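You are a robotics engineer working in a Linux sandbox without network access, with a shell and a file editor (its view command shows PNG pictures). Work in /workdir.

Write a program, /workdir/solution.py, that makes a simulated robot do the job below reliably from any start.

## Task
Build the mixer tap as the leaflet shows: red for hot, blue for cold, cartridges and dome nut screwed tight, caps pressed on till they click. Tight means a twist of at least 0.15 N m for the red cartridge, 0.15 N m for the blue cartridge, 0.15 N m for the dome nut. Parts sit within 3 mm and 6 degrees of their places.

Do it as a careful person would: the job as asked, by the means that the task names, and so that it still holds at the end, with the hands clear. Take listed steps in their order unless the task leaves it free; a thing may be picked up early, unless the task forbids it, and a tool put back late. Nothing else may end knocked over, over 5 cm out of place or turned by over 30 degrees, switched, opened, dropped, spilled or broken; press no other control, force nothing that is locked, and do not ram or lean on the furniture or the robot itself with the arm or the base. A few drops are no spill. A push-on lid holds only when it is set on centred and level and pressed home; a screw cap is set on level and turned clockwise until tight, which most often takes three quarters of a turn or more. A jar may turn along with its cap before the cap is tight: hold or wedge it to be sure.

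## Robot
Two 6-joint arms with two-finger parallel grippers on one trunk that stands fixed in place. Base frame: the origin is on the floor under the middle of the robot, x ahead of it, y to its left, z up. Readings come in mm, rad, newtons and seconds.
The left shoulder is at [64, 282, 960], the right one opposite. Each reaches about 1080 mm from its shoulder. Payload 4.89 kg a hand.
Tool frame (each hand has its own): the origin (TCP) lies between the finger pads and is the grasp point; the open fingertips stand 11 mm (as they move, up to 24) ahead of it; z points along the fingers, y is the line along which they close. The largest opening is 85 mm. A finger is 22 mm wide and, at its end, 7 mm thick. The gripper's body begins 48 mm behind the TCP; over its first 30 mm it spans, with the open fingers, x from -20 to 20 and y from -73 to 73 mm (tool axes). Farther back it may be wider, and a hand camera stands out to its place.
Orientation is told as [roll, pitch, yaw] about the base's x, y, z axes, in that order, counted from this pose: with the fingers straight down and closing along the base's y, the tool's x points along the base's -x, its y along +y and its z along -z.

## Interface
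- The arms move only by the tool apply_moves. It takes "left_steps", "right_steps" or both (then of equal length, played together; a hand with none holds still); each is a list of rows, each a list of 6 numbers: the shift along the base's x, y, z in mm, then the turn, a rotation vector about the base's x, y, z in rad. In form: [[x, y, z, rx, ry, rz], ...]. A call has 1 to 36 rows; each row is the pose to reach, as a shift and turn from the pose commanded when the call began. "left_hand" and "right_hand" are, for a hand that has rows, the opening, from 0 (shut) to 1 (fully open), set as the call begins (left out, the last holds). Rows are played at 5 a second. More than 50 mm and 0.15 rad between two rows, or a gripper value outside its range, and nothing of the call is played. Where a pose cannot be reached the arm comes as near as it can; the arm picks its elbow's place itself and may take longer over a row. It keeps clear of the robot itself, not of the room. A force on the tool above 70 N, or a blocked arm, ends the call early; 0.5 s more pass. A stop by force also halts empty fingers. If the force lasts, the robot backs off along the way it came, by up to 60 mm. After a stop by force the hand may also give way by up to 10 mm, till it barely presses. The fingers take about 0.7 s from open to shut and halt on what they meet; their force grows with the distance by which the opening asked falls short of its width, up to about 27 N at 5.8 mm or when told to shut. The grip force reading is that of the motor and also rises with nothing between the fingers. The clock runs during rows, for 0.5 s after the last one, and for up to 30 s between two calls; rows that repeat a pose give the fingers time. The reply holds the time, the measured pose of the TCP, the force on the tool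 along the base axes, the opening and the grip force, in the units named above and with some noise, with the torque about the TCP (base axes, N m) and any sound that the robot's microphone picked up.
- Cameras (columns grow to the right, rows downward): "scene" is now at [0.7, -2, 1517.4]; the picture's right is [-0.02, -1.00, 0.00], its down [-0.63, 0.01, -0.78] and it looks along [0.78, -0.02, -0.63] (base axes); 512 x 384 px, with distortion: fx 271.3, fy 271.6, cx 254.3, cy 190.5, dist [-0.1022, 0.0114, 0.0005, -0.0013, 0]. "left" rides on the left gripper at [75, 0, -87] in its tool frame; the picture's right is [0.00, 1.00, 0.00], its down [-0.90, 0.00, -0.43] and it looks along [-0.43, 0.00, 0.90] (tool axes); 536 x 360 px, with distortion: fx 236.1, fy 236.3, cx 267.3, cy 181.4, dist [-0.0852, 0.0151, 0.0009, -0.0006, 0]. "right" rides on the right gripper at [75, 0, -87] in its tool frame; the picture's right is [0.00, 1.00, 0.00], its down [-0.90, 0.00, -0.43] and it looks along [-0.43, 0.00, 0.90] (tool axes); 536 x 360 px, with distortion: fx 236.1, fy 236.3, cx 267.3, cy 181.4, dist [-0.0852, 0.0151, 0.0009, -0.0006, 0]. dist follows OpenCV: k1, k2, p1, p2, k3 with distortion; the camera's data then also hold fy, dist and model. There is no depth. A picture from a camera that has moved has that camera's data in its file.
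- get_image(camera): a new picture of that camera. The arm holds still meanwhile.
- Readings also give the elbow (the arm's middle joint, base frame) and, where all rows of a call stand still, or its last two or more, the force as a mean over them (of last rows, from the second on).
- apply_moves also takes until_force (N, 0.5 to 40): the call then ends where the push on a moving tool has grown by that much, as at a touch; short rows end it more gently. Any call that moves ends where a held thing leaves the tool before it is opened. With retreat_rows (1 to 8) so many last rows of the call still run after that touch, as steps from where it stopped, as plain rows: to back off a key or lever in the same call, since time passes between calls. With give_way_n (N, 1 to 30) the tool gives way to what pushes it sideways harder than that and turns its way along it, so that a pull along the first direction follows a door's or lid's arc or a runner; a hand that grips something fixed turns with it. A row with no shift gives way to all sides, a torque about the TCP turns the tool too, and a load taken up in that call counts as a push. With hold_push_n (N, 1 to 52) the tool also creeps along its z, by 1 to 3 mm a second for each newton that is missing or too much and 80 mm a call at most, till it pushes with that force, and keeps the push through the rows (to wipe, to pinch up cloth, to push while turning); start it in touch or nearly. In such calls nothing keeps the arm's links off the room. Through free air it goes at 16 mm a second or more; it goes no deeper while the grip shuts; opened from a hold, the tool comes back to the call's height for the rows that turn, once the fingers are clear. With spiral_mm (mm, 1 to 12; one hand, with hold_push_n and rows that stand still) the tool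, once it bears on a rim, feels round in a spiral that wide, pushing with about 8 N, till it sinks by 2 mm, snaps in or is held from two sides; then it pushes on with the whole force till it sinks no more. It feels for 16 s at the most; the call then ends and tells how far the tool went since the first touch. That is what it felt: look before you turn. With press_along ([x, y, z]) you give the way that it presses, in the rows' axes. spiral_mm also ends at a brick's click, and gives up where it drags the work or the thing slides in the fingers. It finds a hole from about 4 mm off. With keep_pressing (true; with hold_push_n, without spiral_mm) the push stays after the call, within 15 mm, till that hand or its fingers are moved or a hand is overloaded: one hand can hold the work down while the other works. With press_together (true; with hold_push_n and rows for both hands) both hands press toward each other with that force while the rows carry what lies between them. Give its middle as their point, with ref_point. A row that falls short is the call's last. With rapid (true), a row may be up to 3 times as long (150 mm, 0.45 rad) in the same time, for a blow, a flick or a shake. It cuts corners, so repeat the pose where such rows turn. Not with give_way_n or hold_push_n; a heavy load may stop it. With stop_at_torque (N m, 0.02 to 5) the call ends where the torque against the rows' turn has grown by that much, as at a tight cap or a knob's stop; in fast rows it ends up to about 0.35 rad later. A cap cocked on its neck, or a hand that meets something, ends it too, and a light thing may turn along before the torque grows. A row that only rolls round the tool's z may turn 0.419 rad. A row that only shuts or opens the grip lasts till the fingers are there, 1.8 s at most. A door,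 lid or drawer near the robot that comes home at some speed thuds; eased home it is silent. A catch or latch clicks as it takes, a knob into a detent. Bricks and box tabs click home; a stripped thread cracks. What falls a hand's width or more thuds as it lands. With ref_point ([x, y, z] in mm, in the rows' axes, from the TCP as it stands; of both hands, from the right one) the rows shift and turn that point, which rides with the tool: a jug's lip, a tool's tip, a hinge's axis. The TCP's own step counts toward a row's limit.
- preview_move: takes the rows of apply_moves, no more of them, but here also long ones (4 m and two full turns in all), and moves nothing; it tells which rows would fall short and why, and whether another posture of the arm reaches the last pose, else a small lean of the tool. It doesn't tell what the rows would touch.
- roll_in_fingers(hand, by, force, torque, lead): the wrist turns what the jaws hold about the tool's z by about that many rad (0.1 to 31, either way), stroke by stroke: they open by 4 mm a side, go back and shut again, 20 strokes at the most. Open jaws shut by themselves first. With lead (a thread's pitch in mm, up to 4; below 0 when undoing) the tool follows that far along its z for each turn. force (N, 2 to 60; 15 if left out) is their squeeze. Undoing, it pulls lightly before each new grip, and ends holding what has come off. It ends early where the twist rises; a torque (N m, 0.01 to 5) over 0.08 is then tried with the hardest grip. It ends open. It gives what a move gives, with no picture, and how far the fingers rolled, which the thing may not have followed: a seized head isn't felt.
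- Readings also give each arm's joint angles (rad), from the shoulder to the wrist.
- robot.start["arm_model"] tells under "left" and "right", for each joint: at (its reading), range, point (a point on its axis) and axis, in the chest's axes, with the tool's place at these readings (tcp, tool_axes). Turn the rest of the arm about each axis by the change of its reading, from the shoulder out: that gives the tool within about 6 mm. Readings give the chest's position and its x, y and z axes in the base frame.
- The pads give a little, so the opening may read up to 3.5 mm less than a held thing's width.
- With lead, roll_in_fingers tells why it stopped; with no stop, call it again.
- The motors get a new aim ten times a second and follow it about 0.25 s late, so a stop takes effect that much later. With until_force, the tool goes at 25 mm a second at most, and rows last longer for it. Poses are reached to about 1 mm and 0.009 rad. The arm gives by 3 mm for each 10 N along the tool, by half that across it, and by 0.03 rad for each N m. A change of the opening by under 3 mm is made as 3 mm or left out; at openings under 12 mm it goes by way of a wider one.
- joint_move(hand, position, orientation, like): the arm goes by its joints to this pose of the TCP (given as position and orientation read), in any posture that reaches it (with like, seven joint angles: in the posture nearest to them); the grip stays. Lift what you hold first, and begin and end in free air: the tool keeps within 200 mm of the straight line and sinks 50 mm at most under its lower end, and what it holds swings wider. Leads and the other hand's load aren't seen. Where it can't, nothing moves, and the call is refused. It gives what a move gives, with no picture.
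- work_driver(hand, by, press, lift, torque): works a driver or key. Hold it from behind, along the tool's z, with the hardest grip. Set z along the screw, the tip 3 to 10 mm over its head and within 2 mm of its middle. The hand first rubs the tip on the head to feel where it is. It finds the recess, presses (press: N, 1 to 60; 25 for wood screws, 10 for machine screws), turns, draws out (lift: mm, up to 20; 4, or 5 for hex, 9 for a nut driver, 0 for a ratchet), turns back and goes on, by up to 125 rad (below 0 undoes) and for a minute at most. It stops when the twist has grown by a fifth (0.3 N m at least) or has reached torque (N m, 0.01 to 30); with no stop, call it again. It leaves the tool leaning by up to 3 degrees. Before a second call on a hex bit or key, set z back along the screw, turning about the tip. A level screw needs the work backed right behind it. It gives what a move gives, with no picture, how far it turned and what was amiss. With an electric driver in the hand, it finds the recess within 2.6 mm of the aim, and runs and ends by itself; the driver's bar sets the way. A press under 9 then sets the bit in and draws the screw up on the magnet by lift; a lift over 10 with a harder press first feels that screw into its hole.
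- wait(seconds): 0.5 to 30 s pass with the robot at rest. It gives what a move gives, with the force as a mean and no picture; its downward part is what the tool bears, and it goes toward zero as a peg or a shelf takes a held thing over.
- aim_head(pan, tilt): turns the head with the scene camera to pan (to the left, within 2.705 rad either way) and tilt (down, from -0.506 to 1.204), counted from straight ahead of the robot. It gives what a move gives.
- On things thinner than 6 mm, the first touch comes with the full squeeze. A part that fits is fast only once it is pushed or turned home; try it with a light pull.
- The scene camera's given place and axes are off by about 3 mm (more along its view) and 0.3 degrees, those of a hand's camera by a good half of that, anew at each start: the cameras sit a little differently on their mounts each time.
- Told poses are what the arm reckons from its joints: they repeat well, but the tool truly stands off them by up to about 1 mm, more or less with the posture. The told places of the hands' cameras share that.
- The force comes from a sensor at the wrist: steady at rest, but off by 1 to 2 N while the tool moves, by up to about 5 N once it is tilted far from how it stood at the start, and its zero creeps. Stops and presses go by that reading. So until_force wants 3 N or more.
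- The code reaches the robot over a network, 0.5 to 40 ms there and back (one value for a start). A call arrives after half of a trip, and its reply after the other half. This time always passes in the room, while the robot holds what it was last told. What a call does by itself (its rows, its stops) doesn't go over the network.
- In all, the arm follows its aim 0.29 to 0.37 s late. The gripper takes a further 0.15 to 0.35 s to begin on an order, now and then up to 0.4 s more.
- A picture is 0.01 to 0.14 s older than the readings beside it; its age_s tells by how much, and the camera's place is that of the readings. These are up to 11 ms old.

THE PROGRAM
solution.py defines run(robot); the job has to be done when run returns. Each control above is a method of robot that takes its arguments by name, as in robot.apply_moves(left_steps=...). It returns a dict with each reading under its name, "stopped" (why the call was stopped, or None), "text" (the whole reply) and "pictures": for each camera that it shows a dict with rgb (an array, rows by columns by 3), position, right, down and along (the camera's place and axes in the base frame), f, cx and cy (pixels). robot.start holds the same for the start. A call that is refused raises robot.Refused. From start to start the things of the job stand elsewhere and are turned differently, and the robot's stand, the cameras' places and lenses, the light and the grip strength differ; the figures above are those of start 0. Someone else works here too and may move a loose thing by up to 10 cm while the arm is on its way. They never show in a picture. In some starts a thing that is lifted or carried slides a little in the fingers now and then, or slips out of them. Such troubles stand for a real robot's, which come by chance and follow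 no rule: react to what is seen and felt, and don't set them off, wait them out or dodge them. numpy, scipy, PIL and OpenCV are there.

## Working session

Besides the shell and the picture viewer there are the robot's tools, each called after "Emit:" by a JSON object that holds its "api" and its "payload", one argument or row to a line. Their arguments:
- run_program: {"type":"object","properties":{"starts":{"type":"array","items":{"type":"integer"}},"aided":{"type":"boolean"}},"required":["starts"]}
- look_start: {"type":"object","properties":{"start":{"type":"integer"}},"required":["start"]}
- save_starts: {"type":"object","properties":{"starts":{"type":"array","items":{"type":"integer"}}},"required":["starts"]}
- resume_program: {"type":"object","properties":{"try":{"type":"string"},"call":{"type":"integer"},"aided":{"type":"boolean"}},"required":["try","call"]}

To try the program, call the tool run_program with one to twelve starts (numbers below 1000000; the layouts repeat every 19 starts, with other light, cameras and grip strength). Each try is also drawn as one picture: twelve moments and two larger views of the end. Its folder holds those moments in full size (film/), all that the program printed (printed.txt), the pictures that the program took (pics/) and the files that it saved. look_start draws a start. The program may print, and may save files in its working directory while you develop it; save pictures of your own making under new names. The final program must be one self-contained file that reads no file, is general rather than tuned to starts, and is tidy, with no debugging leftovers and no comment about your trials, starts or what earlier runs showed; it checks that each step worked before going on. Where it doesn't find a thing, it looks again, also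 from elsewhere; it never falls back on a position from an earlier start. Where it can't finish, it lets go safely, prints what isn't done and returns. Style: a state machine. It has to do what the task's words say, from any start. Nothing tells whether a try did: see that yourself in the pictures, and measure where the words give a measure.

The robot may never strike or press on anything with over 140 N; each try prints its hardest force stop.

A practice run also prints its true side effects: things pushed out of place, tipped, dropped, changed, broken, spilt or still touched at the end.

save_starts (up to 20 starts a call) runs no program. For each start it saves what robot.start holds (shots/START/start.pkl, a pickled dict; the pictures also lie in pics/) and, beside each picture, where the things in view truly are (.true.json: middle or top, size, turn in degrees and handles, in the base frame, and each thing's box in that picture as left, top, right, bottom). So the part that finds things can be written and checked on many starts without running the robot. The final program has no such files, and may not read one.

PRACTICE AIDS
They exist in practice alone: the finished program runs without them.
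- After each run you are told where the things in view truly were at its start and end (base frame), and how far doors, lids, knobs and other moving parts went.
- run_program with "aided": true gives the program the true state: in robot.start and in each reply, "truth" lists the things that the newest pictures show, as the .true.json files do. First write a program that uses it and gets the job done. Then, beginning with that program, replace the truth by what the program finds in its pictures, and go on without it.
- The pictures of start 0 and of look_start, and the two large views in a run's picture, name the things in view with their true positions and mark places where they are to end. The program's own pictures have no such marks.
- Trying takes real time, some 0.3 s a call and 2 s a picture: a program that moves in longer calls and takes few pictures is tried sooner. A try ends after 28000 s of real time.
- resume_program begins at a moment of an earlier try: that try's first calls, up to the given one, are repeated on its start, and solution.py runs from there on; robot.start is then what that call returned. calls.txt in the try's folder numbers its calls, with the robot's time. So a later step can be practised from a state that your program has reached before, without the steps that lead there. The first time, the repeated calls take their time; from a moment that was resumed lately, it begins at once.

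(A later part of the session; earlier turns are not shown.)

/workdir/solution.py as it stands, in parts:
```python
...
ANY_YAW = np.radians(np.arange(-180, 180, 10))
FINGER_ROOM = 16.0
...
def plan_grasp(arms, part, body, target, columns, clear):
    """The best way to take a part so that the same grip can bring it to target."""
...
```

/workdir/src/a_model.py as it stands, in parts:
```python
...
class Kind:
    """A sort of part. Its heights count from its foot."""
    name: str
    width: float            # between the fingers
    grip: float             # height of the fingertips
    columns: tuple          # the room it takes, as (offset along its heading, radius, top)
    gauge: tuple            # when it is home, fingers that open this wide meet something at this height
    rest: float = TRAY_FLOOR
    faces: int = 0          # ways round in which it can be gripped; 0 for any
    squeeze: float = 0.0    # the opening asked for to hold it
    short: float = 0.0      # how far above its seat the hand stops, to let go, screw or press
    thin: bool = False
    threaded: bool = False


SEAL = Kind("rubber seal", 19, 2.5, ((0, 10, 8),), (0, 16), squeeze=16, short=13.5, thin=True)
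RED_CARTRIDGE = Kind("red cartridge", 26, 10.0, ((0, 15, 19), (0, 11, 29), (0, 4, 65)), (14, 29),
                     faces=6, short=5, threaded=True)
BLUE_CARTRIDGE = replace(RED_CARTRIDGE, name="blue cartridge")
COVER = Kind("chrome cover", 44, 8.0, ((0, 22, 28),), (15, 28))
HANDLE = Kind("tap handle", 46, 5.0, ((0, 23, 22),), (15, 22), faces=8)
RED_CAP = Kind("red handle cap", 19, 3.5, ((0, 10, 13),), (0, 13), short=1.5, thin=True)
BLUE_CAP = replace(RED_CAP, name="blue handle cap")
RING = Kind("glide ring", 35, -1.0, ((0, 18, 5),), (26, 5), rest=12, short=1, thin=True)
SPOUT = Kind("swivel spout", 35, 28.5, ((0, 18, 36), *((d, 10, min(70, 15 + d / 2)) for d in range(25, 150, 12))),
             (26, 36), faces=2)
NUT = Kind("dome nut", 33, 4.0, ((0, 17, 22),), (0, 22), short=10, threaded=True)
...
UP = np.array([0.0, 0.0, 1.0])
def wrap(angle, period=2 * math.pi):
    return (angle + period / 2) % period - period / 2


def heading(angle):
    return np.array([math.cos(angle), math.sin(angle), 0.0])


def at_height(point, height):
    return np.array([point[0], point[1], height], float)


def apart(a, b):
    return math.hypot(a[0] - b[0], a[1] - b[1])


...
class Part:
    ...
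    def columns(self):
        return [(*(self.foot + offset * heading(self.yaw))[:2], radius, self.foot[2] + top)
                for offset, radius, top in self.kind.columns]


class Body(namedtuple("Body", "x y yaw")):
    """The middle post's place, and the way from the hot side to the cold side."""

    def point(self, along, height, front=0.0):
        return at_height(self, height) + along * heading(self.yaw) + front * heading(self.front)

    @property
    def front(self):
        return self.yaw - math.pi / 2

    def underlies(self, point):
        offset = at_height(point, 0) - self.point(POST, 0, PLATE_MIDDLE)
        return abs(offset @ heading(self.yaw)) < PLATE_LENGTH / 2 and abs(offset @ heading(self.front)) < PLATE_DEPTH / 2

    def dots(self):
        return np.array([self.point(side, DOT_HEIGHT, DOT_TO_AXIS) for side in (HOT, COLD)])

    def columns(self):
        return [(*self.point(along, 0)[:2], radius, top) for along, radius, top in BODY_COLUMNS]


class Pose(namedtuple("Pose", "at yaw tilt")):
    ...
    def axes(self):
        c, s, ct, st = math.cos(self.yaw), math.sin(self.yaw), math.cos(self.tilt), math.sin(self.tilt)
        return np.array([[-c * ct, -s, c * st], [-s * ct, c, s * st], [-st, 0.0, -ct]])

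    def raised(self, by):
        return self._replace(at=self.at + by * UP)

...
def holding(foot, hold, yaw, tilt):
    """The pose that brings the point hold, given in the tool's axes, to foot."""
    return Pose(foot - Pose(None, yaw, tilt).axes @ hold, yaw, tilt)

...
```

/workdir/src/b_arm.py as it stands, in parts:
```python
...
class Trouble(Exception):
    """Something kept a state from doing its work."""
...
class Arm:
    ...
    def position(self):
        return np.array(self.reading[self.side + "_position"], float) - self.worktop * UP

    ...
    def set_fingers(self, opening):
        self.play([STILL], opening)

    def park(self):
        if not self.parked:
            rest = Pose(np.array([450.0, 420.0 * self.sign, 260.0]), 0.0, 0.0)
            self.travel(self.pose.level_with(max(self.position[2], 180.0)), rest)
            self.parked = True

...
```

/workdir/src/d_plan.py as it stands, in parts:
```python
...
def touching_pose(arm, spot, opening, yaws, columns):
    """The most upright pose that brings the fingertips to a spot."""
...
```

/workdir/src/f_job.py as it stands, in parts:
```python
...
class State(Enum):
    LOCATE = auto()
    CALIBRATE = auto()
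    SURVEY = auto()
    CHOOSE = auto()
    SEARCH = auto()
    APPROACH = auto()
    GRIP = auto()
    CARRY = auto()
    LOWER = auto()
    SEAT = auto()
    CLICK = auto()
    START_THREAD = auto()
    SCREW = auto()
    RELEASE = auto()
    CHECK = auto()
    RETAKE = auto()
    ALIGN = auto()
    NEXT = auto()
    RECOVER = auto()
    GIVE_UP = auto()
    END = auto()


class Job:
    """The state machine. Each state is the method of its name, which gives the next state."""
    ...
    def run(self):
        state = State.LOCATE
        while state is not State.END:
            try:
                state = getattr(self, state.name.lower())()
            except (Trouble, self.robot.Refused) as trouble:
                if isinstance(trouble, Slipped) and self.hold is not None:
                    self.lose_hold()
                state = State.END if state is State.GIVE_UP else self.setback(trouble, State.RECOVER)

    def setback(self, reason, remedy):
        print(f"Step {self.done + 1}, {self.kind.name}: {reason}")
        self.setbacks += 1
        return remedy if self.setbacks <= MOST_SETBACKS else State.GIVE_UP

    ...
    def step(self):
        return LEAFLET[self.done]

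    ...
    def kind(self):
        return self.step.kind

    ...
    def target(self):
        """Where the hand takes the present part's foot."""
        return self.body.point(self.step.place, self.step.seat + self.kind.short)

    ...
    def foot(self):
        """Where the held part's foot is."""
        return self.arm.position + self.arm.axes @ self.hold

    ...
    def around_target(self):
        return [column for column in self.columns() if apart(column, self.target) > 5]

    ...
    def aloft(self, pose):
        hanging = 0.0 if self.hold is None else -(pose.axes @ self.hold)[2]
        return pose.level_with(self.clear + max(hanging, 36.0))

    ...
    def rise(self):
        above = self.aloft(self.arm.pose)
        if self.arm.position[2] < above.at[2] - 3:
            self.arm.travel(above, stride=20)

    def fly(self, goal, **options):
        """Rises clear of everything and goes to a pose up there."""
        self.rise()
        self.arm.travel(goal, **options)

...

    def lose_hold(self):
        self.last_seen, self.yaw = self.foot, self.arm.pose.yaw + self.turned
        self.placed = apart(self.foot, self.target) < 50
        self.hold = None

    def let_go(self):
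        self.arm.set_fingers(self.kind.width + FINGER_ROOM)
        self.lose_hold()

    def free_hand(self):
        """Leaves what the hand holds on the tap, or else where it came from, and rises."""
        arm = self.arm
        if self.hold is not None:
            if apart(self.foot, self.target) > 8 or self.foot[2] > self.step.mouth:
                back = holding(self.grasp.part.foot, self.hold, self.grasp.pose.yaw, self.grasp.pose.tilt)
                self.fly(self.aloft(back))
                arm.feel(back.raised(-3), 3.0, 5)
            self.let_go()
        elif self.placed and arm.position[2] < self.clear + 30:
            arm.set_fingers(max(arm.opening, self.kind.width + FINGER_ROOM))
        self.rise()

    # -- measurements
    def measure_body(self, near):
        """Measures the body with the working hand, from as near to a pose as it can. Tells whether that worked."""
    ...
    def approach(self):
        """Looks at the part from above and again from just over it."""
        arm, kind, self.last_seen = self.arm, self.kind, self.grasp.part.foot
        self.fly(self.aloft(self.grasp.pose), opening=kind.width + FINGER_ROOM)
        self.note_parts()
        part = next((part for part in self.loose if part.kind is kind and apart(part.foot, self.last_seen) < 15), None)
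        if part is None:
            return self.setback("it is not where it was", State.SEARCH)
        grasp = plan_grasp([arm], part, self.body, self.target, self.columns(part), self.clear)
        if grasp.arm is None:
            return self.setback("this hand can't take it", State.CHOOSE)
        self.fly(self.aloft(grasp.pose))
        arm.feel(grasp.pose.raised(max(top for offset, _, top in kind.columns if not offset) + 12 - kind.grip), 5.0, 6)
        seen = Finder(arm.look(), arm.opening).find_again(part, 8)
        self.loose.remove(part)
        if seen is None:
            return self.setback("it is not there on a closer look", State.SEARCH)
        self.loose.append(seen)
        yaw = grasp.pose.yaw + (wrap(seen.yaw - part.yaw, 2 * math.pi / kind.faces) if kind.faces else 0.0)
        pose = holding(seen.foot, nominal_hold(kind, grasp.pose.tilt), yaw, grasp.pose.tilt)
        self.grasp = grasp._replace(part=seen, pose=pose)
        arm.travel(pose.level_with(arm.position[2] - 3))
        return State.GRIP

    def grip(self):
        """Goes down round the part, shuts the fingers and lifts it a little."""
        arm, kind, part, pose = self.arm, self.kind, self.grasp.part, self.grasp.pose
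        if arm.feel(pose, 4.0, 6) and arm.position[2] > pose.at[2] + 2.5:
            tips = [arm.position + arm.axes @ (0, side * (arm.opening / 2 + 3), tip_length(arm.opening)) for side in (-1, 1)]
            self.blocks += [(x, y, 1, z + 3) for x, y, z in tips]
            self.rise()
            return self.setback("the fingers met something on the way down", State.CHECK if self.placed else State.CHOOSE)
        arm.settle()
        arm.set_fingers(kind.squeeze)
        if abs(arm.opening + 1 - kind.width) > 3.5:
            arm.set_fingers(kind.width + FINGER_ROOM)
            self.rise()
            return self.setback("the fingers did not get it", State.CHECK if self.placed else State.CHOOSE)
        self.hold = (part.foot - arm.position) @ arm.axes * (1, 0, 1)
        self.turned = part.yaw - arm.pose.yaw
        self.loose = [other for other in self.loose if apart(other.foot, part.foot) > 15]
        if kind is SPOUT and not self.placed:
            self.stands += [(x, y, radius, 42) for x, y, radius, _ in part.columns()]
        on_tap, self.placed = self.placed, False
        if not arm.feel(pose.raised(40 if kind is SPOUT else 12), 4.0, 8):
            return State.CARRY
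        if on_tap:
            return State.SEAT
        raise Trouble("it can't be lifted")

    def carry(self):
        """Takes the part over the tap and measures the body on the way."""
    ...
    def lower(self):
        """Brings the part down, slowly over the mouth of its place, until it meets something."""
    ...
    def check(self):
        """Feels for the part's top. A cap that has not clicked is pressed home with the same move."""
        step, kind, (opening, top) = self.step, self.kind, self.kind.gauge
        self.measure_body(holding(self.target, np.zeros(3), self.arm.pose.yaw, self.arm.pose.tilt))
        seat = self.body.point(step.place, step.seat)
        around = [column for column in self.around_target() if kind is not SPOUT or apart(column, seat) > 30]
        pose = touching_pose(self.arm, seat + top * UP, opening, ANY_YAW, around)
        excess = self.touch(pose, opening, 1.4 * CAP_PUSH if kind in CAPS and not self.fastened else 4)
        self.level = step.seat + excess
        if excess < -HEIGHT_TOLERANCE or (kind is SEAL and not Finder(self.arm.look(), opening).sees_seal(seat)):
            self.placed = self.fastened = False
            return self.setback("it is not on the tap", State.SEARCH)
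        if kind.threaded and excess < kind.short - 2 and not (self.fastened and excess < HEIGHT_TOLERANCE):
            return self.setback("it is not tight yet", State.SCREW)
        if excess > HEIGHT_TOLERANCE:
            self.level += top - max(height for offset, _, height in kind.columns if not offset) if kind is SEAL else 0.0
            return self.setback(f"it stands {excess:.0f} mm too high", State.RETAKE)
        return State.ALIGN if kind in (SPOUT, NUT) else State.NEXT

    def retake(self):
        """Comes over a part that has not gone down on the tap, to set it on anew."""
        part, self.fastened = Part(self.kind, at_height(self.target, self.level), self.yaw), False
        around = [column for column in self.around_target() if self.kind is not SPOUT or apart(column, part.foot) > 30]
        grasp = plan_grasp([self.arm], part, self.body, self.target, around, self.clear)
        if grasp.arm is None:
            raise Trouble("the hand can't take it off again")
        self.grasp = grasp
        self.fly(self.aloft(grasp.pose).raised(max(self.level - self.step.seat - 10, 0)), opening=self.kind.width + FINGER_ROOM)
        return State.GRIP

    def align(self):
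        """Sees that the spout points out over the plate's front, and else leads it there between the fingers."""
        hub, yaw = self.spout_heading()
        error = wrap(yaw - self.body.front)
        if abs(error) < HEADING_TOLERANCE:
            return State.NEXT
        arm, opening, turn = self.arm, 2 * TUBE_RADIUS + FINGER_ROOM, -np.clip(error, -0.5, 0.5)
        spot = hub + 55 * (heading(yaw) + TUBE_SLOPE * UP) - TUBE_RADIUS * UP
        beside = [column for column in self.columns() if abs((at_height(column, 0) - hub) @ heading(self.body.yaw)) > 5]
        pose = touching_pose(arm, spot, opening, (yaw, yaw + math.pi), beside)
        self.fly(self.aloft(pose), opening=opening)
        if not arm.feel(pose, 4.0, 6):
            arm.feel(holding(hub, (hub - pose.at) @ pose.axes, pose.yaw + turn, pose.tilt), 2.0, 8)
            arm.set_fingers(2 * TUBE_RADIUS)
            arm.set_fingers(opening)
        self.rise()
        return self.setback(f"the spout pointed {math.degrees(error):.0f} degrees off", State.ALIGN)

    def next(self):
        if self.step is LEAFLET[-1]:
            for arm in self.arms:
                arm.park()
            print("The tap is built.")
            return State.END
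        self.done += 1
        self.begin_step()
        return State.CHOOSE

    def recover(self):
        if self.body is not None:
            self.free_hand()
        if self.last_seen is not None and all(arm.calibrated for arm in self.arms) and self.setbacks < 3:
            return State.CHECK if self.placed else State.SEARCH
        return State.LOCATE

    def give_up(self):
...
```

```bash
cd /workdir && cat > sub.py <<'E'
def sub(path, old, new):
    path='/workdir/src/'+path
    s=open(path).read()
    assert s.count(old)==1, (path, s.count(old), old)
    open(path,'w').write(s.replace(old,new))
E
python - <<'E'
from sub import sub
F='f_job.py'
sub(F,"    NEXT = auto()\n    RECOVER = auto()","    ADVANCE = auto()\n    DROPPED = auto()\n    RECOVER = auto()")
sub(F,'''                if isinstance(trouble, Slipped) and self.hold is not None:
                    self.lose_hold()
                state = State.END if state is State.GIVE_UP else self.setback(trouble, State.RECOVER)
''','''                remedy = State.DROPPED if isinstance(trouble, Slipped) and self.hold is not None else State.RECOVER
                state = State.END if state is State.GIVE_UP else self.setback(trouble, remedy)
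''')
sub(F,'''    def lose_hold(self):
        self.last_seen, self.yaw = self.foot, self.arm.pose.yaw + self.turned
        self.placed = apart(self.foot, self.target) < 50
        self.hold = None

    def let_go(self):
        self.arm.set_fingers(self.kind.width + FINGER_ROOM)
        self.lose_hold()
''','''    def let_go(self):
        self.last_seen, self.yaw = self.foot, self.arm.pose.yaw + self.turned
        self.placed, self.hold = apart(self.foot, self.target) < 50, None
        self.arm.set_fingers(self.kind.width + FINGER_ROOM)
''')
sub(F,'''        if on_tap:
            return State.SEAT
        raise Trouble("it can't be lifted")
''','''        if on_tap:
            return State.SEAT
        self.let_go()
        return self.setback("it can't be lifted", State.SEARCH)
''')
sub(F,'''    @property
    def clear(self):''','''    def beside_target(self):
        """What stands to either side of the present place, which leaves out the spout's arm."""
        return [column for column in self.columns()
                if abs((at_height(column, 0) - self.target) @ heading(self.body.yaw)) > 5]

    @property
    def clear(self):''')
sub(F,'''        self.measure_body(holding(self.target, np.zeros(3), self.arm.pose.yaw, self.arm.pose.tilt))
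        seat = self.body.point(step.place, step.seat)
        around = [column for column in self.around_target() if kind is not SPOUT or apart(column, seat) > 30]
        pose = touching_pose(self.arm, seat + top * UP, opening, ANY_YAW, around)
''','''        self.measure_body(self.arm.pose._replace(at=self.target))
        seat = self.body.point(step.place, step.seat)
        pose = touching_pose(self.arm, seat + top * UP, opening, ANY_YAW, self.around_target())
''')
sub(F,"        self.level = step.seat + excess\n","        self.level = step.mouth if kind is SEAL else step.seat + excess\n")
sub(F,'''            self.level += top - max(height for offset, _, height in kind.columns if not offset) if kind is SEAL else 0.0
''','')
sub(F,"in (SPOUT, NUT) else State.NEXT","in (SPOUT, NUT) else State.ADVANCE")
sub(F,"            return State.NEXT\n","            return State.ADVANCE\n")
sub(F,"def next(self):","def advance(self):")
sub(F,'''        around = [column for column in self.around_target() if self.kind is not SPOUT or apart(column, part.foot) > 30]
        grasp = plan_grasp([self.arm], part, self.body, self.target, around, self.clear)
''','''        grasp = plan_grasp([self.arm], part, self.body, self.target, self.beside_target(), self.clear)
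''')
sub(F,"self.fly(self.aloft(grasp.pose).raised(max(self.level - self.step.seat - 10, 0)), opening","self.fly(self.aloft(grasp.pose), opening")
sub(F,'''        beside = [column for column in self.columns() if abs((at_height(column, 0) - hub) @ heading(self.body.yaw)) > 5]
        pose = touching_pose(arm, spot, opening, (yaw, yaw + math.pi), beside)
''','''        pose = touching_pose(arm, spot, opening, (yaw, yaw + math.pi), self.beside_target())
''')
sub(F,'''    def recover(self):
        if self.body is not None:
            self.free_hand()
        if self.last_seen is not None and all(arm.calibrated for arm in self.arms) and self.setbacks < 3:
            return State.CHECK if self.placed else State.SEARCH
        return State.LOCATE
''','''    def dropped(self):
        self.let_go()
        return State.CHECK if self.placed else State.SEARCH

    def recover(self):
        self.free_hand()
        return State.LOCATE
''')
sub(F,'''        if self.body is not None:
            self.free_hand()
        for arm''','''        self.free_hand()
        for arm''')
sub(F,'''            arm.set_fingers(max(arm.opening, self.kind.width + FINGER_ROOM))
        self.rise()
''','''            arm.set_fingers(max(arm.opening, self.kind.width + FINGER_ROOM))
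''')
sub(F,'or else where it came from, and rises."""','or else where it came from."""')
sub(F,"grasp.pose.raised(max(top for offset, _, top in kind.columns if not offset) + 12 - kind.grip)","grasp.pose.raised(kind.height + 12 - kind.grip)")
sub('a_model.py','''    threaded: bool = False

''','''    threaded: bool = False

    @property
    def height(self):
        return max(top for offset, _, top in self.columns if offset == 0)

''')
sub('b_arm.py',"max(self.position[2], 180.0)","max(self.position[2], 190.0)")
E
cat > src/z_dev.py <<'E'

# ================= dev
import json, pickle, time
KINDS = {k.name: k for k in (SEAL, RED_CARTRIDGE, BLUE_CARTRIDGE, COVER, HANDLE, RED_CAP, BLUE_CAP, RING, SPOUT, NUT)}
LOG = []; PICS = {}; CUR = {}; SUM = {'seat': [], 'gauge': [], 'w': [], 'spiral': [], 'other': []}
class Spy:
    def __init__(s, robot):
        s.r = robot; s.start = robot.start; s.Refused = robot.Refused; s.n = CALL0; s.last = {}
    def get_image(s, camera):
        r = s.r.get_image(camera=camera); s.n += 1
        job = CUR['job']; arm = job.arm
        PICS[len(PICS)] = dict(camera=camera, truth=r.get('truth'), mount=arm.mount.tolist(), worktop=arm.worktop, state=CUR.get('state'),
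            done=job.done, at=arm.position.tolist(), axes=arm.axes.tolist(), w=arm.opening, hold=None if job.hold is None else list(job.hold), turned=job.turned,
            body=None if job.body is None else list(job.body), loose=[(p.kind.name, list(p.foot), p.yaw, float(p.score)) for p in job.loose])
        msg = ''
        if r.get('truth'):
            c = [t for t in r['truth'] if t['name'] == job.kind.name]
            if c:
                t = min(c, key=lambda t: apart(t['centre'], arm.position))
                rel = (np.array(t['centre']) - arm.position - arm.worktop * UP) @ arm.axes
                msg = f"{t['name']} {t['centre']} yaw {t.get('yaw')} tilt {t.get('tilt')} rel {rel.round(1)}"
        LOG.append(f"{s.n} pic #{len(PICS) - 1} {msg}")
        return r
    def __getattr__(s, name):
        def call(**kw):
            r = getattr(s.r, name)(**kw); s.n += 1
            h = 'left' if 'left_steps' in kw else 'right'
            rows = kw.get(h + '_steps', [[]])
            opts = {k: (round(float(v), 2) if isinstance(v, float) else v) for k, v in kw.items() if not k.endswith('_steps') and k != 'press_along'}
            extra = [l[:150] for l in r['text'].split('\n') if not l.startswith(('stopped', 'left_', 'right_', 't:', 'chest', 'head', 'left joints', 'right joints'))]
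            LOG.append(f"{s.n} t{r['t']} {h[0]} {len(rows)}r {np.round(rows[-1], 1).tolist()} {opts or ''} > {r[h + '_position']} {r[h + '_orientation']} F{r[h + '_ft_force']} T{r[h + '_wrist_torque']} w{r[h + '_grip_width']} {(r['stopped'] or '')[:90]} {extra or ''}")
            if 'spiral_mm' in kw: SUM['spiral'].append(CUR['job'].done)
            return r
        return call
_print = print
def print(*a):
    _print(*a); LOG.append('# ' + ' '.join(map(str, a)))
def _wrap_state(name):
    f = getattr(Job, name)
    def g(self):
        CUR['state'] = name
        LOG.append(f"== {name} {self.done} {self.kind.name}")
        if name in ('choose', 'search'): pickle.dump(dict(n=self.robot.n, body=tuple(self.body), done=self.done, stands=self.stands, trays=self.trays, last_seen=self.last_seen, loose=[(p.kind.name, p.foot, p.yaw, p.score) for p in self.loose], arms=[(a.mount, a.worktop) for a in self.arms]), open(f'state_{self.robot.n}.pkl', 'wb'))
        if name == 'seat': SUM['seat'].append(round(float(self.foot[2] - self.target[2]), 1)); LOG.append(f"   {(self.foot - self.target).round(1)}")
        r = f(self)
        if name == 'survey': LOG.append(f"   {[(a.mount.round(1).tolist(), round(a.worktop, 2)) for a in self.arms]} {np.round(self.body, 2)}"); SUM['other'].append(len(self.loose))
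        if name in ('survey', 'search'): LOG.append('   ' + str([(p.kind.name[:8], p.foot.round().tolist(), round(float(p.score), 2)) for p in self.loose]))
        if name == 'grip': SUM['w'].append(self.arm.opening)
        if name == 'approach' and r is State.GRIP: LOG.append(f"   {self.arm.side} yaw {self.grasp.pose.yaw:.2f} tilt {math.degrees(self.grasp.pose.tilt):.0f} foot {self.grasp.part.foot.round(1)} {self.grasp.part.score:.2f}")
        return r
    setattr(Job, name, g)
for _s in State:
    if _s is not State.END: _wrap_state(_s.name.lower())
_touch, _head = Job.touch, Job.spout_heading
def touch(self, *a):
    e = _touch(self, *a); SUM['gauge'].append(round(float(e), 1)); LOG.append(f"   gauge {e:.1f}"); return e
def head(self):
    r = _head(self); SUM['other'].append(round(math.degrees(wrap(r[1] - self.body.front)), 1)); return r
Job.touch, Job.spout_heading = touch, head
def run(robot):
    job = CUR['job'] = Job(Spy(robot))
    job.done = FIRST
    try:
        hook(job)
        job.run()
    finally:
        open('log.txt', 'w').write('\n'.join(LOG)); json.dump(PICS, open('pics.json', 'w')); json.dump(SUM, open('sum.json', 'w'))
def hook(job): pass
E
cat > build.sh <<'E'
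#!/bin/bash
# build.sh final | dev [FIRST] [hookfile]
cd /workdir/src
if [ "$1" = final ]; then cat [a-y]_*.py > ../solution.py
else (cat [a-y]_*.py; echo "CALL0 = 0; FIRST = ${2:-0}"; cat z_dev.py; [ -n "$3" ] && cat ../$3) > ../solution.py; fi
python -m py_compile ../solution.py
E
./build.sh dev && python -m pyflakes solution.py 2>&1 | head; grep -n "THREAD_PITCH\|\.turns" solution.py
```

```text
python3.13: No module named pyflakes
```

Emit:
{"api": "run_program", "payload": {
  "starts": [1,15,7],
  "aided": true
}}

```text
start 1: the program ran to its end; ended at 570 s after 244 calls; force stops 0; side effects: none; picture: runs/015_start1/film.png
truly, at the start (base frame, mm): mixer body middle [756.0, -18.0, 912.0], turned -95.0 degrees; rubber seal middle [675.0, -195.0, 868.0], turned 180.0 degrees; chrome cover middle [695.0, 320.0, 878.0], turned -180.0 degrees; tap handle middle [785.0, 320.0, 875.0], turned -180.0 degrees; glide ring middle [735.0, -200.0, 874.0], turned -180.0 degrees; rubber seal middle [675.0, -250.0, 868.0], turned 180.0 degrees; chrome cover middle [695.0, 160.0, 878.0], turned -180.0 degrees; tap handle middle [785.0, 160.0, 875.0], turned -180.0 degrees; glide ring middle [735.0, -270.0, 874.0], turned -180.0 degrees; swivel spout middle [795.0, -299.0, 899.0], turned 180.0 degrees; red cartridge middle [785.0, 240.0, 897.0], turned 180.0 degrees; red handle cap middle [675.0, -365.0, 870.0], turned -180.0 degrees; blue cartridge middle [695.0, 240.0, 897.0], turned 180.0 degrees; blue handle cap middle [675.0, -310.0, 870.0], turned 180.0 degrees; dome nut middle [735.0, -340.0, 875.0], turned -180.0 degrees; kitchen scale tare button middle [664.0, 425.0, 879.0], slid to -0.0 (shut 0.0, open 2.0)
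truly, at the end (base frame, mm): mixer body middle [756.0, -18.0, 912.0], turned -96.0 degrees; chrome cover middle [695.0, 320.0, 878.0], turned -180.0 degrees; tap handle middle [785.0, 320.0, 875.0], turned -180.0 degrees; glide ring middle [735.0, -200.0, 874.0], turned 180.0 degrees; chrome cover middle [695.0, 160.0, 878.0], turned -180.0 degrees; tap handle middle [785.0, 160.0, 875.0], turned -180.0 degrees; glide ring middle [735.0, -270.0, 874.0], turned 180.0 degrees; swivel spout middle [795.0, -299.0, 899.0], turned 180.0 degrees; red cartridge middle [798.0, 54.0, 936.0], turned -162.0 degrees; red handle cap middle [675.0, -365.0, 870.0], turned 180.0 degrees; blue cartridge middle [683.0, 204.0, 877.0], turned 153.0 degrees; blue handle cap middle [675.0, -310.0, 870.0], turned 180.0 degrees; dome nut middle [735.0, -340.0, 875.0], turned 180.0 degrees; kitchen scale tare button middle [664.0, 425.0, 879.0], slid to -0.0 (shut 0.0, open 2.0); kitchen scale middle [750.0, 480.0, 869.0], turned -90.0 degrees; teal tray middle [740.0, -280.0, 881.0], turned -90.0 degrees
truly, parts that move: kitchen scale tare button slides from 0 (shut) to 2 (open) mm: -0 at the start, -0 to -0 on the way, -0 at the end; kettle switch turns from 0 (shut) to 14 (open) degrees: 0 at the start, 0 to 0 on the way, 0 at the end
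Step 1, rubber seal: it is not there on a closer look
Step 4, blue cartridge: the fingers did not get it
Step 4, blue cartridge: it slipped out of the fingers
Step 4, blue cartridge: it can't be found
Not done: blue cartridge, chrome cover, chrome cover, tap handle, tap handle, red handle cap, blue handle cap, glide ring, swivel spout, glide ring, dome nut

start 15: the program ran to its end; ended at 1216 s after 510 calls; force stops 0; side effects: none; picture: runs/015_start15/film.png
truly, at the start (base frame, mm): mixer body middle [734.0, -41.0, 912.0], turned 175.0 degrees; rubber seal middle [672.0, -220.0, 868.0], turned 179.0 degrees; chrome cover middle [682.0, 312.0, 878.0], turned -180.0 degrees; tap handle middle [772.0, 312.0, 875.0], turned -180.0 degrees; glide ring middle [732.0, -226.0, 874.0], turned 179.0 degrees; rubber seal middle [671.0, -275.0, 868.0], turned 179.0 degrees; chrome cover middle [682.0, 152.0, 878.0], turned -180.0 degrees; tap handle middle [772.0, 152.0, 875.0], turned -180.0 degrees; glide ring middle [731.0, -296.0, 874.0], turned 179.0 degrees; swivel spout middle [791.0, -326.0, 899.0], turned 179.0 degrees; red cartridge middle [772.0, 232.0, 897.0], turned -180.0 degrees; red handle cap middle [670.0, -390.0, 870.0], turned 179.0 degrees; blue cartridge middle [682.0, 232.0, 897.0], turned -180.0 degrees; blue handle cap middle [671.0, -335.0, 870.0], turned 179.0 degrees; dome nut middle [730.0, -366.0, 875.0], turned 179.0 degrees; green tray middle [727.0, 232.0, 866.0], turned -90.0 degrees
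truly, at the end (base frame, mm): mixer body middle [734.0, -41.0, 912.0], turned 175.0 degrees; chrome cover middle [656.0, -71.0, 924.0], turned 150.0 degrees; tap handle middle [806.0, -82.0, 949.0], turned 172.0 degrees; glide ring middle [731.0, -76.0, 950.0], turned -122.0 degrees; chrome cover middle [805.0, -82.0, 924.0], turned 160.0 degrees; tap handle middle [657.0, -70.0, 949.0], turned 129.0 degrees; glide ring middle [731.0, -77.0, 909.0], turned -160.0 degrees; swivel spout middle [736.0, -10.0, 944.0], turned 176.0 degrees; blue cartridge middle [656.0, -70.0, 936.0], turned -175.0 degrees; blue handle cap middle [656.0, -70.0, 967.0], turned -161.0 degrees; dome nut middle [731.0, -76.0, 964.0], turned -141.0 degrees; kitchen scale middle [750.0, 480.0, 869.0], turned -90.0 degrees; teal tray middle [736.0, -306.0, 881.0], turned -91.0 degrees; green tray middle [727.0, 232.0, 866.0], turned -90.0 degrees; potato middle [710.0, 690.0, 886.0], turned 180.0 degrees
truly, parts that move: kitchen scale tare button slides from 0 (shut) to 2 (open) mm: -0 at the start, -0 to -0 on the way, -0 at the end; top drawer slides from 0 (shut) to 515 (open) mm: -0 at the start, -0 to -0 on the way, -0 at the end
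Step 4, blue cartridge: the fingers did not get it
Step 9, red handle cap: it met nothing at its place
Step 14, dome nut: it is not where it was
The tap is built.

start 7: the program ran to its end; ended at 1200 s after 514 calls; force stops 0; side effects: none; picture: runs/015_start7/film.png
truly, at the start (base frame, mm): mixer body middle [656.0, -205.0, 912.0], turned 2.0 degrees; rubber seal middle [625.0, -345.0, 868.0], turned 180.0 degrees; chrome cover middle [645.0, 170.0, 878.0], turned 180.0 degrees; tap handle middle [735.0, 170.0, 875.0], turned 180.0 degrees; glide ring middle [685.0, -350.0, 874.0], turned 180.0 degrees; rubber seal middle [625.0, -400.0, 868.0], turned 180.0 degrees; chrome cover middle [645.0, 10.0, 878.0], turned 180.0 degrees; tap handle middle [735.0, 10.0, 875.0], turned 180.0 degrees; glide ring middle [685.0, -420.0, 874.0], turned 180.0 degrees; swivel spout middle [745.0, -449.0, 899.0], turned 180.0 degrees; red cartridge middle [735.0, 90.0, 897.0], turned 180.0 degrees; red handle cap middle [625.0, -515.0, 870.0], turned 180.0 degrees; blue cartridge middle [645.0, 90.0, 897.0], turned 180.0 degrees; blue handle cap middle [625.0, -460.0, 870.0], turned 180.0 degrees; dome nut middle [685.0, -490.0, 875.0], turned 180.0 degrees; green tray middle [690.0, 90.0, 866.0], turned -90.0 degrees
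truly, at the end (base frame, mm): mixer body middle [656.0, -205.0, 912.0], turned 2.0 degrees; chrome cover middle [729.0, -167.0, 924.0], turned 145.0 degrees; tap handle middle [730.0, -167.0, 949.0], turned 138.0 degrees; glide ring middle [654.0, -170.0, 909.0], turned -157.0 degrees; chrome cover middle [580.0, -172.0, 924.0], turned 161.0 degrees; tap handle middle [580.0, -172.0, 949.0], turned 137.0 degrees; glide ring middle [655.0, -170.0, 950.0], turned -90.0 degrees; swivel spout middle [656.0, -237.0, 944.0], turned 1.0 degrees; red cartridge middle [579.0, -172.0, 936.0], turned 167.0 degrees; red handle cap middle [579.0, -172.0, 967.0], turned -152.0 degrees; blue cartridge middle [729.0, -168.0, 936.0], turned 168.0 degrees; blue handle cap middle [729.0, -168.0, 967.0], turned -154.0 degrees; dome nut middle [654.0, -170.0, 964.0], turned -147.0 degrees; potato middle [660.0, 540.0, 886.0], turned 180.0 degrees; teal tray middle [690.0, -430.0, 881.0], turned -90.0 degrees; kitchen scale middle [700.0, 330.0, 869.0], turned -90.0 degrees
truly, parts that move: kitchen scale tare button slides from 0 (shut) to 2 (open) mm: -0 at the start, -0 to -0 on the way, -0 at the end
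Step 5, chrome cover: it is not there on a closer look
Step 12, swivel spout: the spout pointed 4 degrees off
Step 14, dome nut: it is not there on a closer look
The tap is built.
```

```bash
cd /workdir && for r in 015_start1 015_start15 015_start7; do cat runs/$r/sum.json; echo; done; cut -c1-250 runs/015_start1/log.txt | awk '/== choose 3 /,/== search 3 /' | head -50;  echo; cut -c1-250 runs/015_start15/log.txt | awk '/== choose 3 /,/== carry 3 /' | head -50
```

```text
{"seat": [0.8, -0.3, -0.9], "gauge": [0.3, -1.4, -0.9, 0.2, -0.5], "w": [17.5, 17.5, 25.9, 42.0, 25.9], "spiral": [], "other": [15]}
{"seat": [0.4, 0.6, -0.9, -1.0, 0.3, 0.0, -0.0, -0.0, 2.0, -1.5, -0.4, 5.9, -0.2, 0.2], "gauge": [1.1, 4.2, 0.1, 0.3, -0.7, -0.8, 0.2, 0.0, 0.0, 0.0, -0.2, -0.1, 0.4, 1.0, 1.0, 1.4], "w": [17.2, 17.6, 26.0, 41.6, 26.0, 43.2, 43.2, 46.0, 46.0, 18.8, 18.8, 34.8, 34.8, 34.4, 32.4], "spiral": [8, 11], "other": [14, 0.9, -0.5]}
{"seat": [-0.2, 0.3, -0.8, -1.4, 0.0, 0.4, 0.1, 0.1, 3.6, -0.2, 42.9, 40.0, 2.0, 0.2], "gauge": [-2.2, 0.9, -0.1, 0.1, -0.5, -0.5, -0.0, 0.1, 0.1, 0.2, -0.4, -0.2, 0.4, 0.9, 0.8, 1.0], "w": [17.6, 17.6, 26.0, 26.0, 42.9, 42.5, 46.0, 46.0, 18.7, 18.5, 34.3, 34.8, 34.3, 32.3], "spiral": [8, 10, 11, 12], "other": [14, 3.6, -1.9, -1.3]}
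== choose 3 blue cartridge
== approach 3 blue cartridge
146 t337.1 l 6r [-105.4, 187.5, -0.0, -0.0, -0.1, -0.2] {'left_hand': 0.49} > [693.4, 240.9, 1016.5] [-0.002, -0.089, -0.522] F[1.0, -0.3, -0.7] T[0.04, 0.13, -0.03] w42.0  
147 pic #30 blue cartridge [695.0, 240.0, 897.0] yaw -180.0 tilt 0 rel [  8.8   0.3 119.2]
148 t340.1 l 2r [0.2, -0.1, -0.1, 0.0, 0.0, -0.0]  > [693.8, 240.4, 1016.4] [-0.002, -0.087, -0.522] F[0.9, 0.2, -0.4] T[-0.03, 0.1, -0.04] w42.0  
149 t343.2 l 12r [0.0, 0.1, -51.4, 0.0, -0.0, -0.0] {'until_force': 6} > [694.1, 240.3, 965.0] [-0.002, -0.087, -0.522] F[0.1, 0.1, -0.2] T[-0.01, 0.0, -0.01] w42.0  
150 pic #31 blue cartridge [695.0, 240.0, 897.0] yaw -180.0 tilt 0 rel [ 5.   0.3 67.8]
151 t345.2 l 5r [-0.7, -0.8, -2.9, 0.0, 0.0, 0.5]  > [693.8, 239.6, 962.3] [-0.002, -0.087, -0.013] F[0.2, 0.5, -0.2] T[-0.06, 0.01, -0.03] w42.0  
   left yaw 6.27 tilt 5 foot [695.7 239.9   4. ] 0.22
== grip 3 blue cartridge
152 t349.5 l 18r [-0.2, 0.1, -64.1, 0.0, -0.0, -0.0] {'until_force': 6} > [693.2, 240.2, 898.1] [-0.002, -0.087, -0.015] F[0.4, 0.4, 0.0] T[-0.04, 0.06, -0.02] w42.0  
153 t350.8 l 1r [0.0, 0.0, 0.0, 0.0, 0.0, 0.0] {'left_hand': 0.0} > [693.2, 240.2, 898.2] [-0.002, -0.087, -0.015] F[0.3, 0.2, 0.3] T[0.0, 0.0, -0.02] w30.1  
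154 t352.1 l 1r [0.0, 0.0, 0.0, 0.0, 0.0, 0.0] {'left_hand': 0.49} > [693.2, 240.2, 898.2] [-0.002, -0.087, -0.015] F[0.5, 0.2, -0.1] T[-0.04, 0.06, -0.01] w42.0  
155 t354.1 l 7r [0.1, 0.2, 118.3, 0.0, 0.0, 0.0]  > [693.1, 240.2, 1016.6] [-0.002, -0.089, -0.015] F[0.2, 0.1, -1.0] T[-0.02, 0.01, -0.03] w42.0  
# Step 4, blue cartridge: the fingers did not get it
== choose 3 blue cartridge
== approach 3 blue cartridge
156 t355.3 l 2r [-0.1, -0.2, -0.1, 0.0, 0.0, -0.0] {'left_hand': 0.49} > [693.1, 240.2, 1016.6] [-0.002, -0.087, -0.015] F[0.2, 0.2, -0.9] T[-0.03, 0.02, -0.02] w42.0  
157 pic #32 blue cartridge [695.0, 240.0, 897.0] yaw 180.0 tilt 0 rel [8.500e+00 1.000e-01 1.193e+02]
158 t358.9 l 6r [0.4, 0.5, -0.1, 0.0, -0.0, -0.5]  > [693.4, 240.9, 1015.8] [0.0, -0.089, -0.557] F[0.5, 0.6, -1.2] T[-0.11, 0.04, -0.01] w42.0  
159 t362.0 l 12r [0.0, -0.1, -51.2, 0.0, 0.0, -0.0] {'until_force': 6} > [693.4, 240.5, 964.9] [0.0, -0.089, -0.557] F[0.4, -0.2, -0.4] T[0.01, 0.06, -0.01] w42.0  
160 pic #33 blue cartridge [695.0, 240.0, 897.0] yaw 180.0 tilt 0 rel [ 4.4  0.4 67.8]
161 t363.4 l 2r [-0.3, 0.6, -3.0, 0.0, -0.0, 0.1]  > [693.5, 240.8, 962.0] [0.0, -0.089, -0.489] F[0.0, 0.7, 0.0] T[-0.1, -0.01, -0.01] w42.0  
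   left yaw 5.79 tilt 5 foot [695.5 239.9   4. ] 0.23
== grip 3 blue cartridge
162 t367.7 l 18r [-0.1, 0.1, -64.0, 0.0, 0.0, 0.0] {'until_force': 6} > [693.4, 240.9, 898.1] [0.0, -0.089, -0.489] F[0.6, 0.6, -0.2] T[-0.09, 0.08, -0.01] w42.0  
163 t369.0 l 1r [0.0, 0.0, 0.0, 0.0, 0.0, 0.0] {'left_hand': 0.0} > [693.4, 241.0, 898.2] [0.0, -0.089, -0.489] F[0.5, 0.8, 0.0] T[-0.1, 0.06, -0.02] w25.9  
164 t370.7 l 5r [-0.0, 0.0, 12.0, 0.0, 0.0, 0.0] {'until_force': 8} > [693.3, 240.9, 909.7] [0.0, -0.089, -0.489] F[0.2, 0.2, -2.5] T[-0.04, -0.01, -0.04] w25.9  
== carry 3 blue cartridge
165 t372.4 l 7r [0.1, -0.2, 106.3, -0.0, -0.0, -0.0]  > [693.2, 241.0, 1015.2] [0.0, -0.089, -0.489] F[0.1, 0.0, -0.8] T[-0.02, 0.0, -0.03] w0.0 stopped in row 7 (left hand): the held thing left the tool; the commanded pose is now the  
# Step 4, blue cartridge: it slipped out of the fingers
== dropped 3 blue cartridge
166 t373.9 l 1r [0.0, 0.0, 0.0, 0.0, 0.0, 0.0] {'left_hand': 0.49} > [693.2, 240.9, 1015.3] [0.0, -0.089, -0.489] F[0.4, 0.0, -0.8] T[-0.02, 0.04, -0.03] w42.3  
== search 3 blue cartridge

== choose 3 blue cartridge
146 t341.7 r 13r [-356.0, -338.4, 103.1, -0.0, 0.0, -0.3]  > [449.7, -419.4, 1119.3] [-0.003, 0.004, 0.002] F[1.7, 1.3, 0.4] T[-0.17, 0.27, -0.03] w14.0  
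== approach 3 blue cartridge
147 t344.2 l 9r [232.0, -189.0, -103.4, 0.0, 0.0, -0.2] {'left_hand': 0.49} > [681.8, 230.8, 1015.9] [0.003, -0.004, -0.194] F[0.1, 0.6, -0.4] T[-0.1, 0.02, 0.02] w42.0  
148 pic #28 blue cartridge [682.0, 232.0, 897.0] yaw -180.0 tilt 0 rel [  0.5   0.9 118.9]
149 t348.0 l 5r [-0.6, -1.3, 0.1, -0.0, 0.0, -0.4]  > [680.9, 229.8, 1016.2] [0.0, 0.002, -0.574] F[0.6, 0.2, -0.4] T[-0.03, 0.1, 0.01] w42.0  
150 t351.2 l 12r [0.1, -0.0, -51.9, -0.0, -0.0, -0.0] {'until_force': 6} > [681.0, 229.8, 964.3] [0.0, 0.002, -0.574] F[0.3, -0.1, -0.2] T[0.01, 0.05, 0.02] w42.0  
151 pic #29 blue cartridge [682.0, 232.0, 897.0] yaw -180.0 tilt 0 rel [ 0.2  2.4 67.3]
152 t353.2 l 5r [-0.4, 0.4, -3.0, 0.0, -0.0, -0.5]  > [681.0, 229.8, 961.1] [-0.001, 0.002, -1.067] F[0.8, 0.0, 0.0] T[0.0, 0.12, 0.03] w42.0  
   left yaw 5.22 tilt 0 foot [680.9 230.1   4. ] 0.25
== grip 3 blue cartridge
153 t357.5 l 18r [-0.0, 0.1, -63.9, -0.0, -0.0, 0.0] {'until_force': 6} > [680.7, 229.8, 897.2] [-0.002, 0.001, -1.064] F[0.5, 0.2, -0.2] T[-0.03, 0.07, 0.02] w42.0  
154 t359.5 l 1r [0.0, 0.0, 0.0, 0.0, 0.0, 0.0] {'left_hand': 0.0} > [680.8, 229.9, 897.4] [-0.002, 0.001, -1.064] F[0.4, 0.2, 0.2] T[-0.04, 0.08, 0.01] w30.0  
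155 t360.9 l 1r [0.0, 0.0, 0.0, 0.0, 0.0, 0.0] {'left_hand': 0.49} > [680.8, 229.9, 897.4] [-0.002, 0.001, -1.064] F[0.4, 0.0, -0.1] T[-0.01, 0.06, 0.01] w41.6  
156 t363.0 l 7r [-0.1, -0.1, 119.0, 0.0, 0.0, 0.0]  > [680.4, 229.8, 1016.1] [-0.002, 0.001, -1.064] F[0.4, 0.1, -0.8] T[-0.02, 0.05, 0.0] w41.6  
# Step 4, blue cartridge: the fingers did not get it
== choose 3 blue cartridge
== approach 3 blue cartridge
157 t365.7 l 10r [0.2, 0.2, 0.0, -0.0, -0.0, 1.0] {'left_hand': 0.49} > [680.4, 229.8, 1016.0] [0.0, 0.001, -0.017] F[0.0, 0.2, -0.4] T[-0.02, 0.01, -0.01] w41.6  
158 pic #30 blue cartridge [681.0, 231.0, 897.0] yaw -180.0 tilt 0 rel [ -0.7   1.2 119. ]
159 t369.7 l 6r [0.2, -0.6, 0.1, -0.0, -0.0, -0.5]  > [680.9, 229.9, 1016.5] [0.0, 0.002, -0.522] F[0.2, 0.1, -0.9] T[-0.02, 0.04, -0.02] w41.6  
160 t372.8 l 12r [0.0, -0.1, -52.0, -0.0, -0.0, -0.0] {'until_force': 6} > [681.2, 230.0, 964.4] [0.0, 0.002, -0.522] F[0.9, -0.1, 0.1] T[0.0, 0.14, 0.02] w41.6  
161 pic #31 blue cartridge [681.0, 231.0, 897.0] yaw -180.0 tilt 0 rel [ 0.5  0.8 67.4]
162 t374.2 l 2r [-0.2, 0.4, -2.9, -0.0, 0.0, 0.0]  > [681.1, 229.8, 961.2] [0.0, 0.002, -0.508] F[0.7, 0.3, -0.2] T[-0.04, 0.1, 0.02] w41.6  
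   left yaw 5.78 tilt 0 foot [680.8 229.8   4. ] 0.30
== grip 3 blue cartridge
163 t378.6 l 18r [-0.1, 0.0, -64.0, -0.0, -0.0, 0.0] {'until_force': 6} > [680.6, 229.7, 897.8] [0.0, 0.002, -0.508] F[0.2, 0.3, 0.0] T[-0.05, 0.01, 0.01] w41.6  
164 t380.8 l 1r [0.0, 0.0, 0.0, 0.0, 0.0, 0.0] {'left_hand': 0.0} > [680.6, 229.8, 897.8] [0.0, 0.002, -0.508] F[0.1, 0.8, 0.3] T[-0.04, 0.01, 0.01] w26.0  
165 t382.5 l 5r [0.0, 0.0, 11.9, -0.0, -0.0, 0.0] {'until_force': 8} > [680.5, 230.1, 909.6] [0.0, 0.002, -0.508] F[0.1, 0.1, -1.4] T[-0.02, 0.01, 0.0] w26.0  
== carry 3 blue cartridge
```

```bash
cd /workdir && cut -c1-230 runs/015_start15/log.txt | awk '/== lower 8 /,/== check 8 /' | head -30; for r in 015_start1 015_start7 015_start15; do grep -B4 "closer look\|not where" runs/$r/log.txt | grep "pic\|#" | cut -c1-150; done; grep -A1 "^   \[(array\|^   \[(\[" runs/015_start*/log.txt | cut -c1-900
```

```text
== lower 8 red handle cap
314 t724.3 r 4r [60.6, -117.4, -0.0, -0.0, -0.0, 0.0]  > [805.7, -82.0, 1016.1] [0.003, 0.003, 0.174] F[0.8, 0.4, 1.5] T[-0.04, 0.1, 0.05] w18.8  
315 t725.8 r 4r [0.0, 0.1, -12.8, -0.0, -0.0, 0.0] {'until_force': 5} > [805.9, -81.8, 1003.5] [0.003, 0.003, 0.174] F[0.8, 0.9, 0.8] T[-0.14, 0.09, 0.04] w18.8  
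316 t729.1 r 13r [0.0, 0.0, -17.5, 0.0, 0.0, -0.0] {'until_force': 5} > [806.1, -82.1, 988.5] [0.003, 0.003, 0.174] F[1.5, 0.3, 4.7] T[-0.11, 0.18, 0.01] w18.8  
317 t730.3 r 2r [0.0, 0.0, 0.0, -0.0, -0.0, -0.0] {'until_force': 5} > [806.2, -82.1, 988.5] [0.003, 0.003, 0.174] F[1.2, 0.0, 4.9] T[-0.07, 0.13, 0.01] w18.8  
# Step 9, red handle cap: it met nothing at its place
== carry 8 red handle cap
318 t731.6 r 3r [0.3, -0.4, 30.4, -0.0, 0.0, -0.0]  > [806.2, -82.0, 1016.3] [0.003, 0.003, 0.174] F[0.3, 0.1, 0.1] T[-0.02, 0.01, 0.0] w18.8  
319 t733.4 r 5r [-60.3, 120.4, -0.0, -0.0, -0.0, 0.0]  > [745.7, 38.6, 1016.0] [0.003, 0.003, 0.174] F[0.4, 0.5, 1.2] T[-0.05, 0.04, 0.01] w18.8  
320 pic #53 red handle cap [745.0, 39.0, 996.0] yaw -158.0 tilt 1 rel [ 0.6  0.5 20. ]
== lower 8 red handle cap
321 t735.0 r 4r [60.0, -119.9, 0.0, -0.0, -0.0, 0.0]  > [806.0, -82.0, 1016.1] [0.0, 0.002, 0.176] F[0.2, 0.3, 0.7] T[-0.07, 0.01, 0.03] w18.8  
322 t736.5 r 4r [-0.0, 0.1, -12.8, 0.0, -0.0, -0.0] {'until_force': 5} > [806.0, -81.8, 1003.4] [0.0, 0.002, 0.176] F[0.3, 0.8, 0.9] T[-0.12, 0.02, 0.02] w18.8  
323 t739.3 r 13r [0.0, 0.0, -17.5, 0.0, -0.0, 0.0] {'until_force': 5} > [806.0, -81.9, 991.8] [0.0, 0.002, 0.176] F[0.9, 0.2, -0.4] T[-0.12, 0.1, 0.03] w18.8 stopped in row 11 (right hand): the force on the tool changed by as much
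== seat 8 red handle cap
   [ 0.2 -0.4  2. ]
324 t745.4 r 4r [0.0, 0.0, 0.0, 0.0, 0.0, 0.0] {'hold_push_n': 10, 'spiral_mm': 4} > [805.8, -83.1, 988.3] [0.009, -0.007, 0.178] F[1.9, 0.2, 0.7] T[0.04, 0.13, 0.02] w18.4 stopped in row 4 (right hand): it sank and bears again, o
== click 8 red handle cap
325 t748.9 r 18r [0.0, 0.0, -16.0, -0.0, -0.0, 0.0] {'until_force': 20.0} > [806.0, -82.5, 986.6] [0.002, -0.014, 0.176] F[0.8, 1.0, 1.8] T[-0.07, 0.09, 0.0] w18.4 stopped in row 15 (right hand): the force on the tool changed by a
== release 8 red handle cap
326 t750.3 r 1r [0.0, 0.0, 0.0, 0.0, 0.0, 0.0] {'right_hand': 0.41} > [806.1, -83.7, 986.8] [0.003, -0.005, 0.177] F[1.0, 1.3, 0.6] T[-0.18, 0.15, 0.01] w35.6  
327 t751.6 r 3r [0.1, -1.2, 35.1, -0.0, 0.0, 0.0]  > [805.6, -84.5, 1021.3] [0.0, 0.004, 0.176] F[0.2, 0.4, 0.3] T[-0.07, 0.01, 0.02] w35.6  
== check 8 red handle cap
40 pic #13 rubber seal [675.0, -195.0, 868.0] yaw 180.0 tilt 0 rel [ -2.   -1.1 145. ]
43 pic #14 rubber seal [704.0, -233.0, 868.0] yaw -179.0 tilt 0 rel [-45.5 -11.4  40.2]
# Step 1, rubber seal: it is not there on a closer look
193 pic #31 chrome cover [645.0, 10.0, 878.0] yaw 180.0 tilt 0 rel [ -1.9   0.9 138.6]
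196 pic #32 chrome cover [678.0, 39.0, 878.0] yaw -179.0 tilt 0 rel [-20.   37.8  48. ]
# Step 5, chrome cover: it is not there on a closer look
437 pic #72 dome nut [685.0, -490.0, 875.0] yaw 180.0 tilt 0 rel [  1.1   2.2 154.9]
440 pic #73 dome nut [685.0, -490.0, 875.0] yaw 180.0 tilt 0 rel [ 0.8 -2.6 46.7]
# Step 14, dome nut: it is not there on a closer look
436 pic #72 dome nut [730.0, -366.0, 875.0] yaw 179.0 tilt 0 rel [ -1.3 -73.  153.8]
# Step 14, dome nut: it is not where it was
runs/015_start1/log.txt:   [([-0.5, -0.6, -1.4, -0.0, 0.4, 3.7], np.float64(859.76)), ([1.1, -0.7, 0.2, -0.0, -0.3, 5.1], np.float64(860.06))] [790.8  -19.57  -1.67]
runs/015_start1/log.txt-   [('red cart', [786.0, 240.0, 4.0], 0.35), ('blue car', [695.0, 240.0, 4.0], 0.35), ('tap hand', [786.0, 320.0, 4.0], 0.66), ('tap hand', [786.0, 160.0, 4.0], 0.63), ('chrome c', [696.0, 160.0, 4.0], 0.65), ('chrome c', [696.0, 320.0, 4.0], 0.63), ('glide ri', [735.0, -269.0, 12.0], 0.66), ('glide ri', [735.0, -199.0, 12.0], 0.65), ('swivel s', [795.0, -364.0, 4.0], 0.39), ('red hand', [675.0, -364.0, 4.0], 0.46), ('blue han', [674.0, -309.0, 4.0], 0.42), ('rubber s', [675.0, -194.0, 4.0], 0.49), ('rubber s', [675.0, -249.0, 4.0], 0.49), ('dome nut', [736.0, -338.0, 4.0], 0.43), ('dome nut', [905.0, -325.0, 0.0], 0.29)]
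--
runs/015_start15/log.txt:   [([0.8, 0.4, -1.1, -1.9, 0.2, -4.9], np.float64(859.76)), ([1.5, 2.7, -2.6, -0.7, -0.1, 6.7], np.float64(859.66))] [730.87 -75.08   3.05]
runs/015_start15/log.txt-   [('red cart', [772.0, 230.0, 4.0], 0.37), ('blue car', [682.0, 230.0, 4.0], 0.37), ('tap hand', [772.0, 310.0, 4.0], 0.68), ('tap hand', [772.0, 150.0, 4.0], 0.64), ('chrome c', [682.0, 310.0, 4.0], 0.7), ('chrome c', [683.0, 150.0, 4.0], 0.67), ('glide ri', [731.0, -295.0, 12.0], 0.69), ('glide ri', [732.0, -225.0, 12.0], 0.69), ('swivel s', [790.0, -391.0, 4.0], 0.37), ('red hand', [669.0, -389.0, 4.0], 0.51), ('blue han', [670.0, -335.0, 4.0], 0.46), ('rubber s', [672.0, -219.0, 4.0], 0.51), ('rubber s', [671.0, -274.0, 4.0], 0.5), ('dome nut', [729.0, -364.0, 4.0], 0.37)]
--
runs/015_start7/log.txt:   [([-1.3, 0.9, 4.2, -0.1, -0.2, 0.7], np.float64(860.01)), ([1.4, 0.6, -0.6, -3.6, 3.7, -3.6], np.float64(860.16))] [ 6.5328e+02 -1.7016e+02  4.0000e-02]
runs/015_start7/log.txt-   [('red cart', [736.0, 90.0, 4.0], 0.4), ('blue car', [646.0, 91.0, 4.0], 0.37), ('tap hand', [736.0, 170.0, 4.0], 0.66), ('tap hand', [736.0, 10.0, 4.0], 0.63), ('chrome c', [647.0, 10.0, 4.0], 0.67), ('chrome c', [647.0, 170.0, 4.0], 0.63), ('glide ri', [683.0, -350.0, 12.0], 0.69), ('glide ri', [683.0, -420.0, 12.0], 0.68), ('swivel s', [744.0, -515.0, 4.0], 0.4), ('red hand', [624.0, -515.0, 4.0], 0.57), ('blue han', [623.0, -461.0, 4.0], 0.47), ('rubber s', [624.0, -345.0, 4.0], 0.57), ('rubber s', [623.0, -400.0, 4.0], 0.52), ('dome nut', [683.0, -489.0, 4.0], 0.33)]
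```

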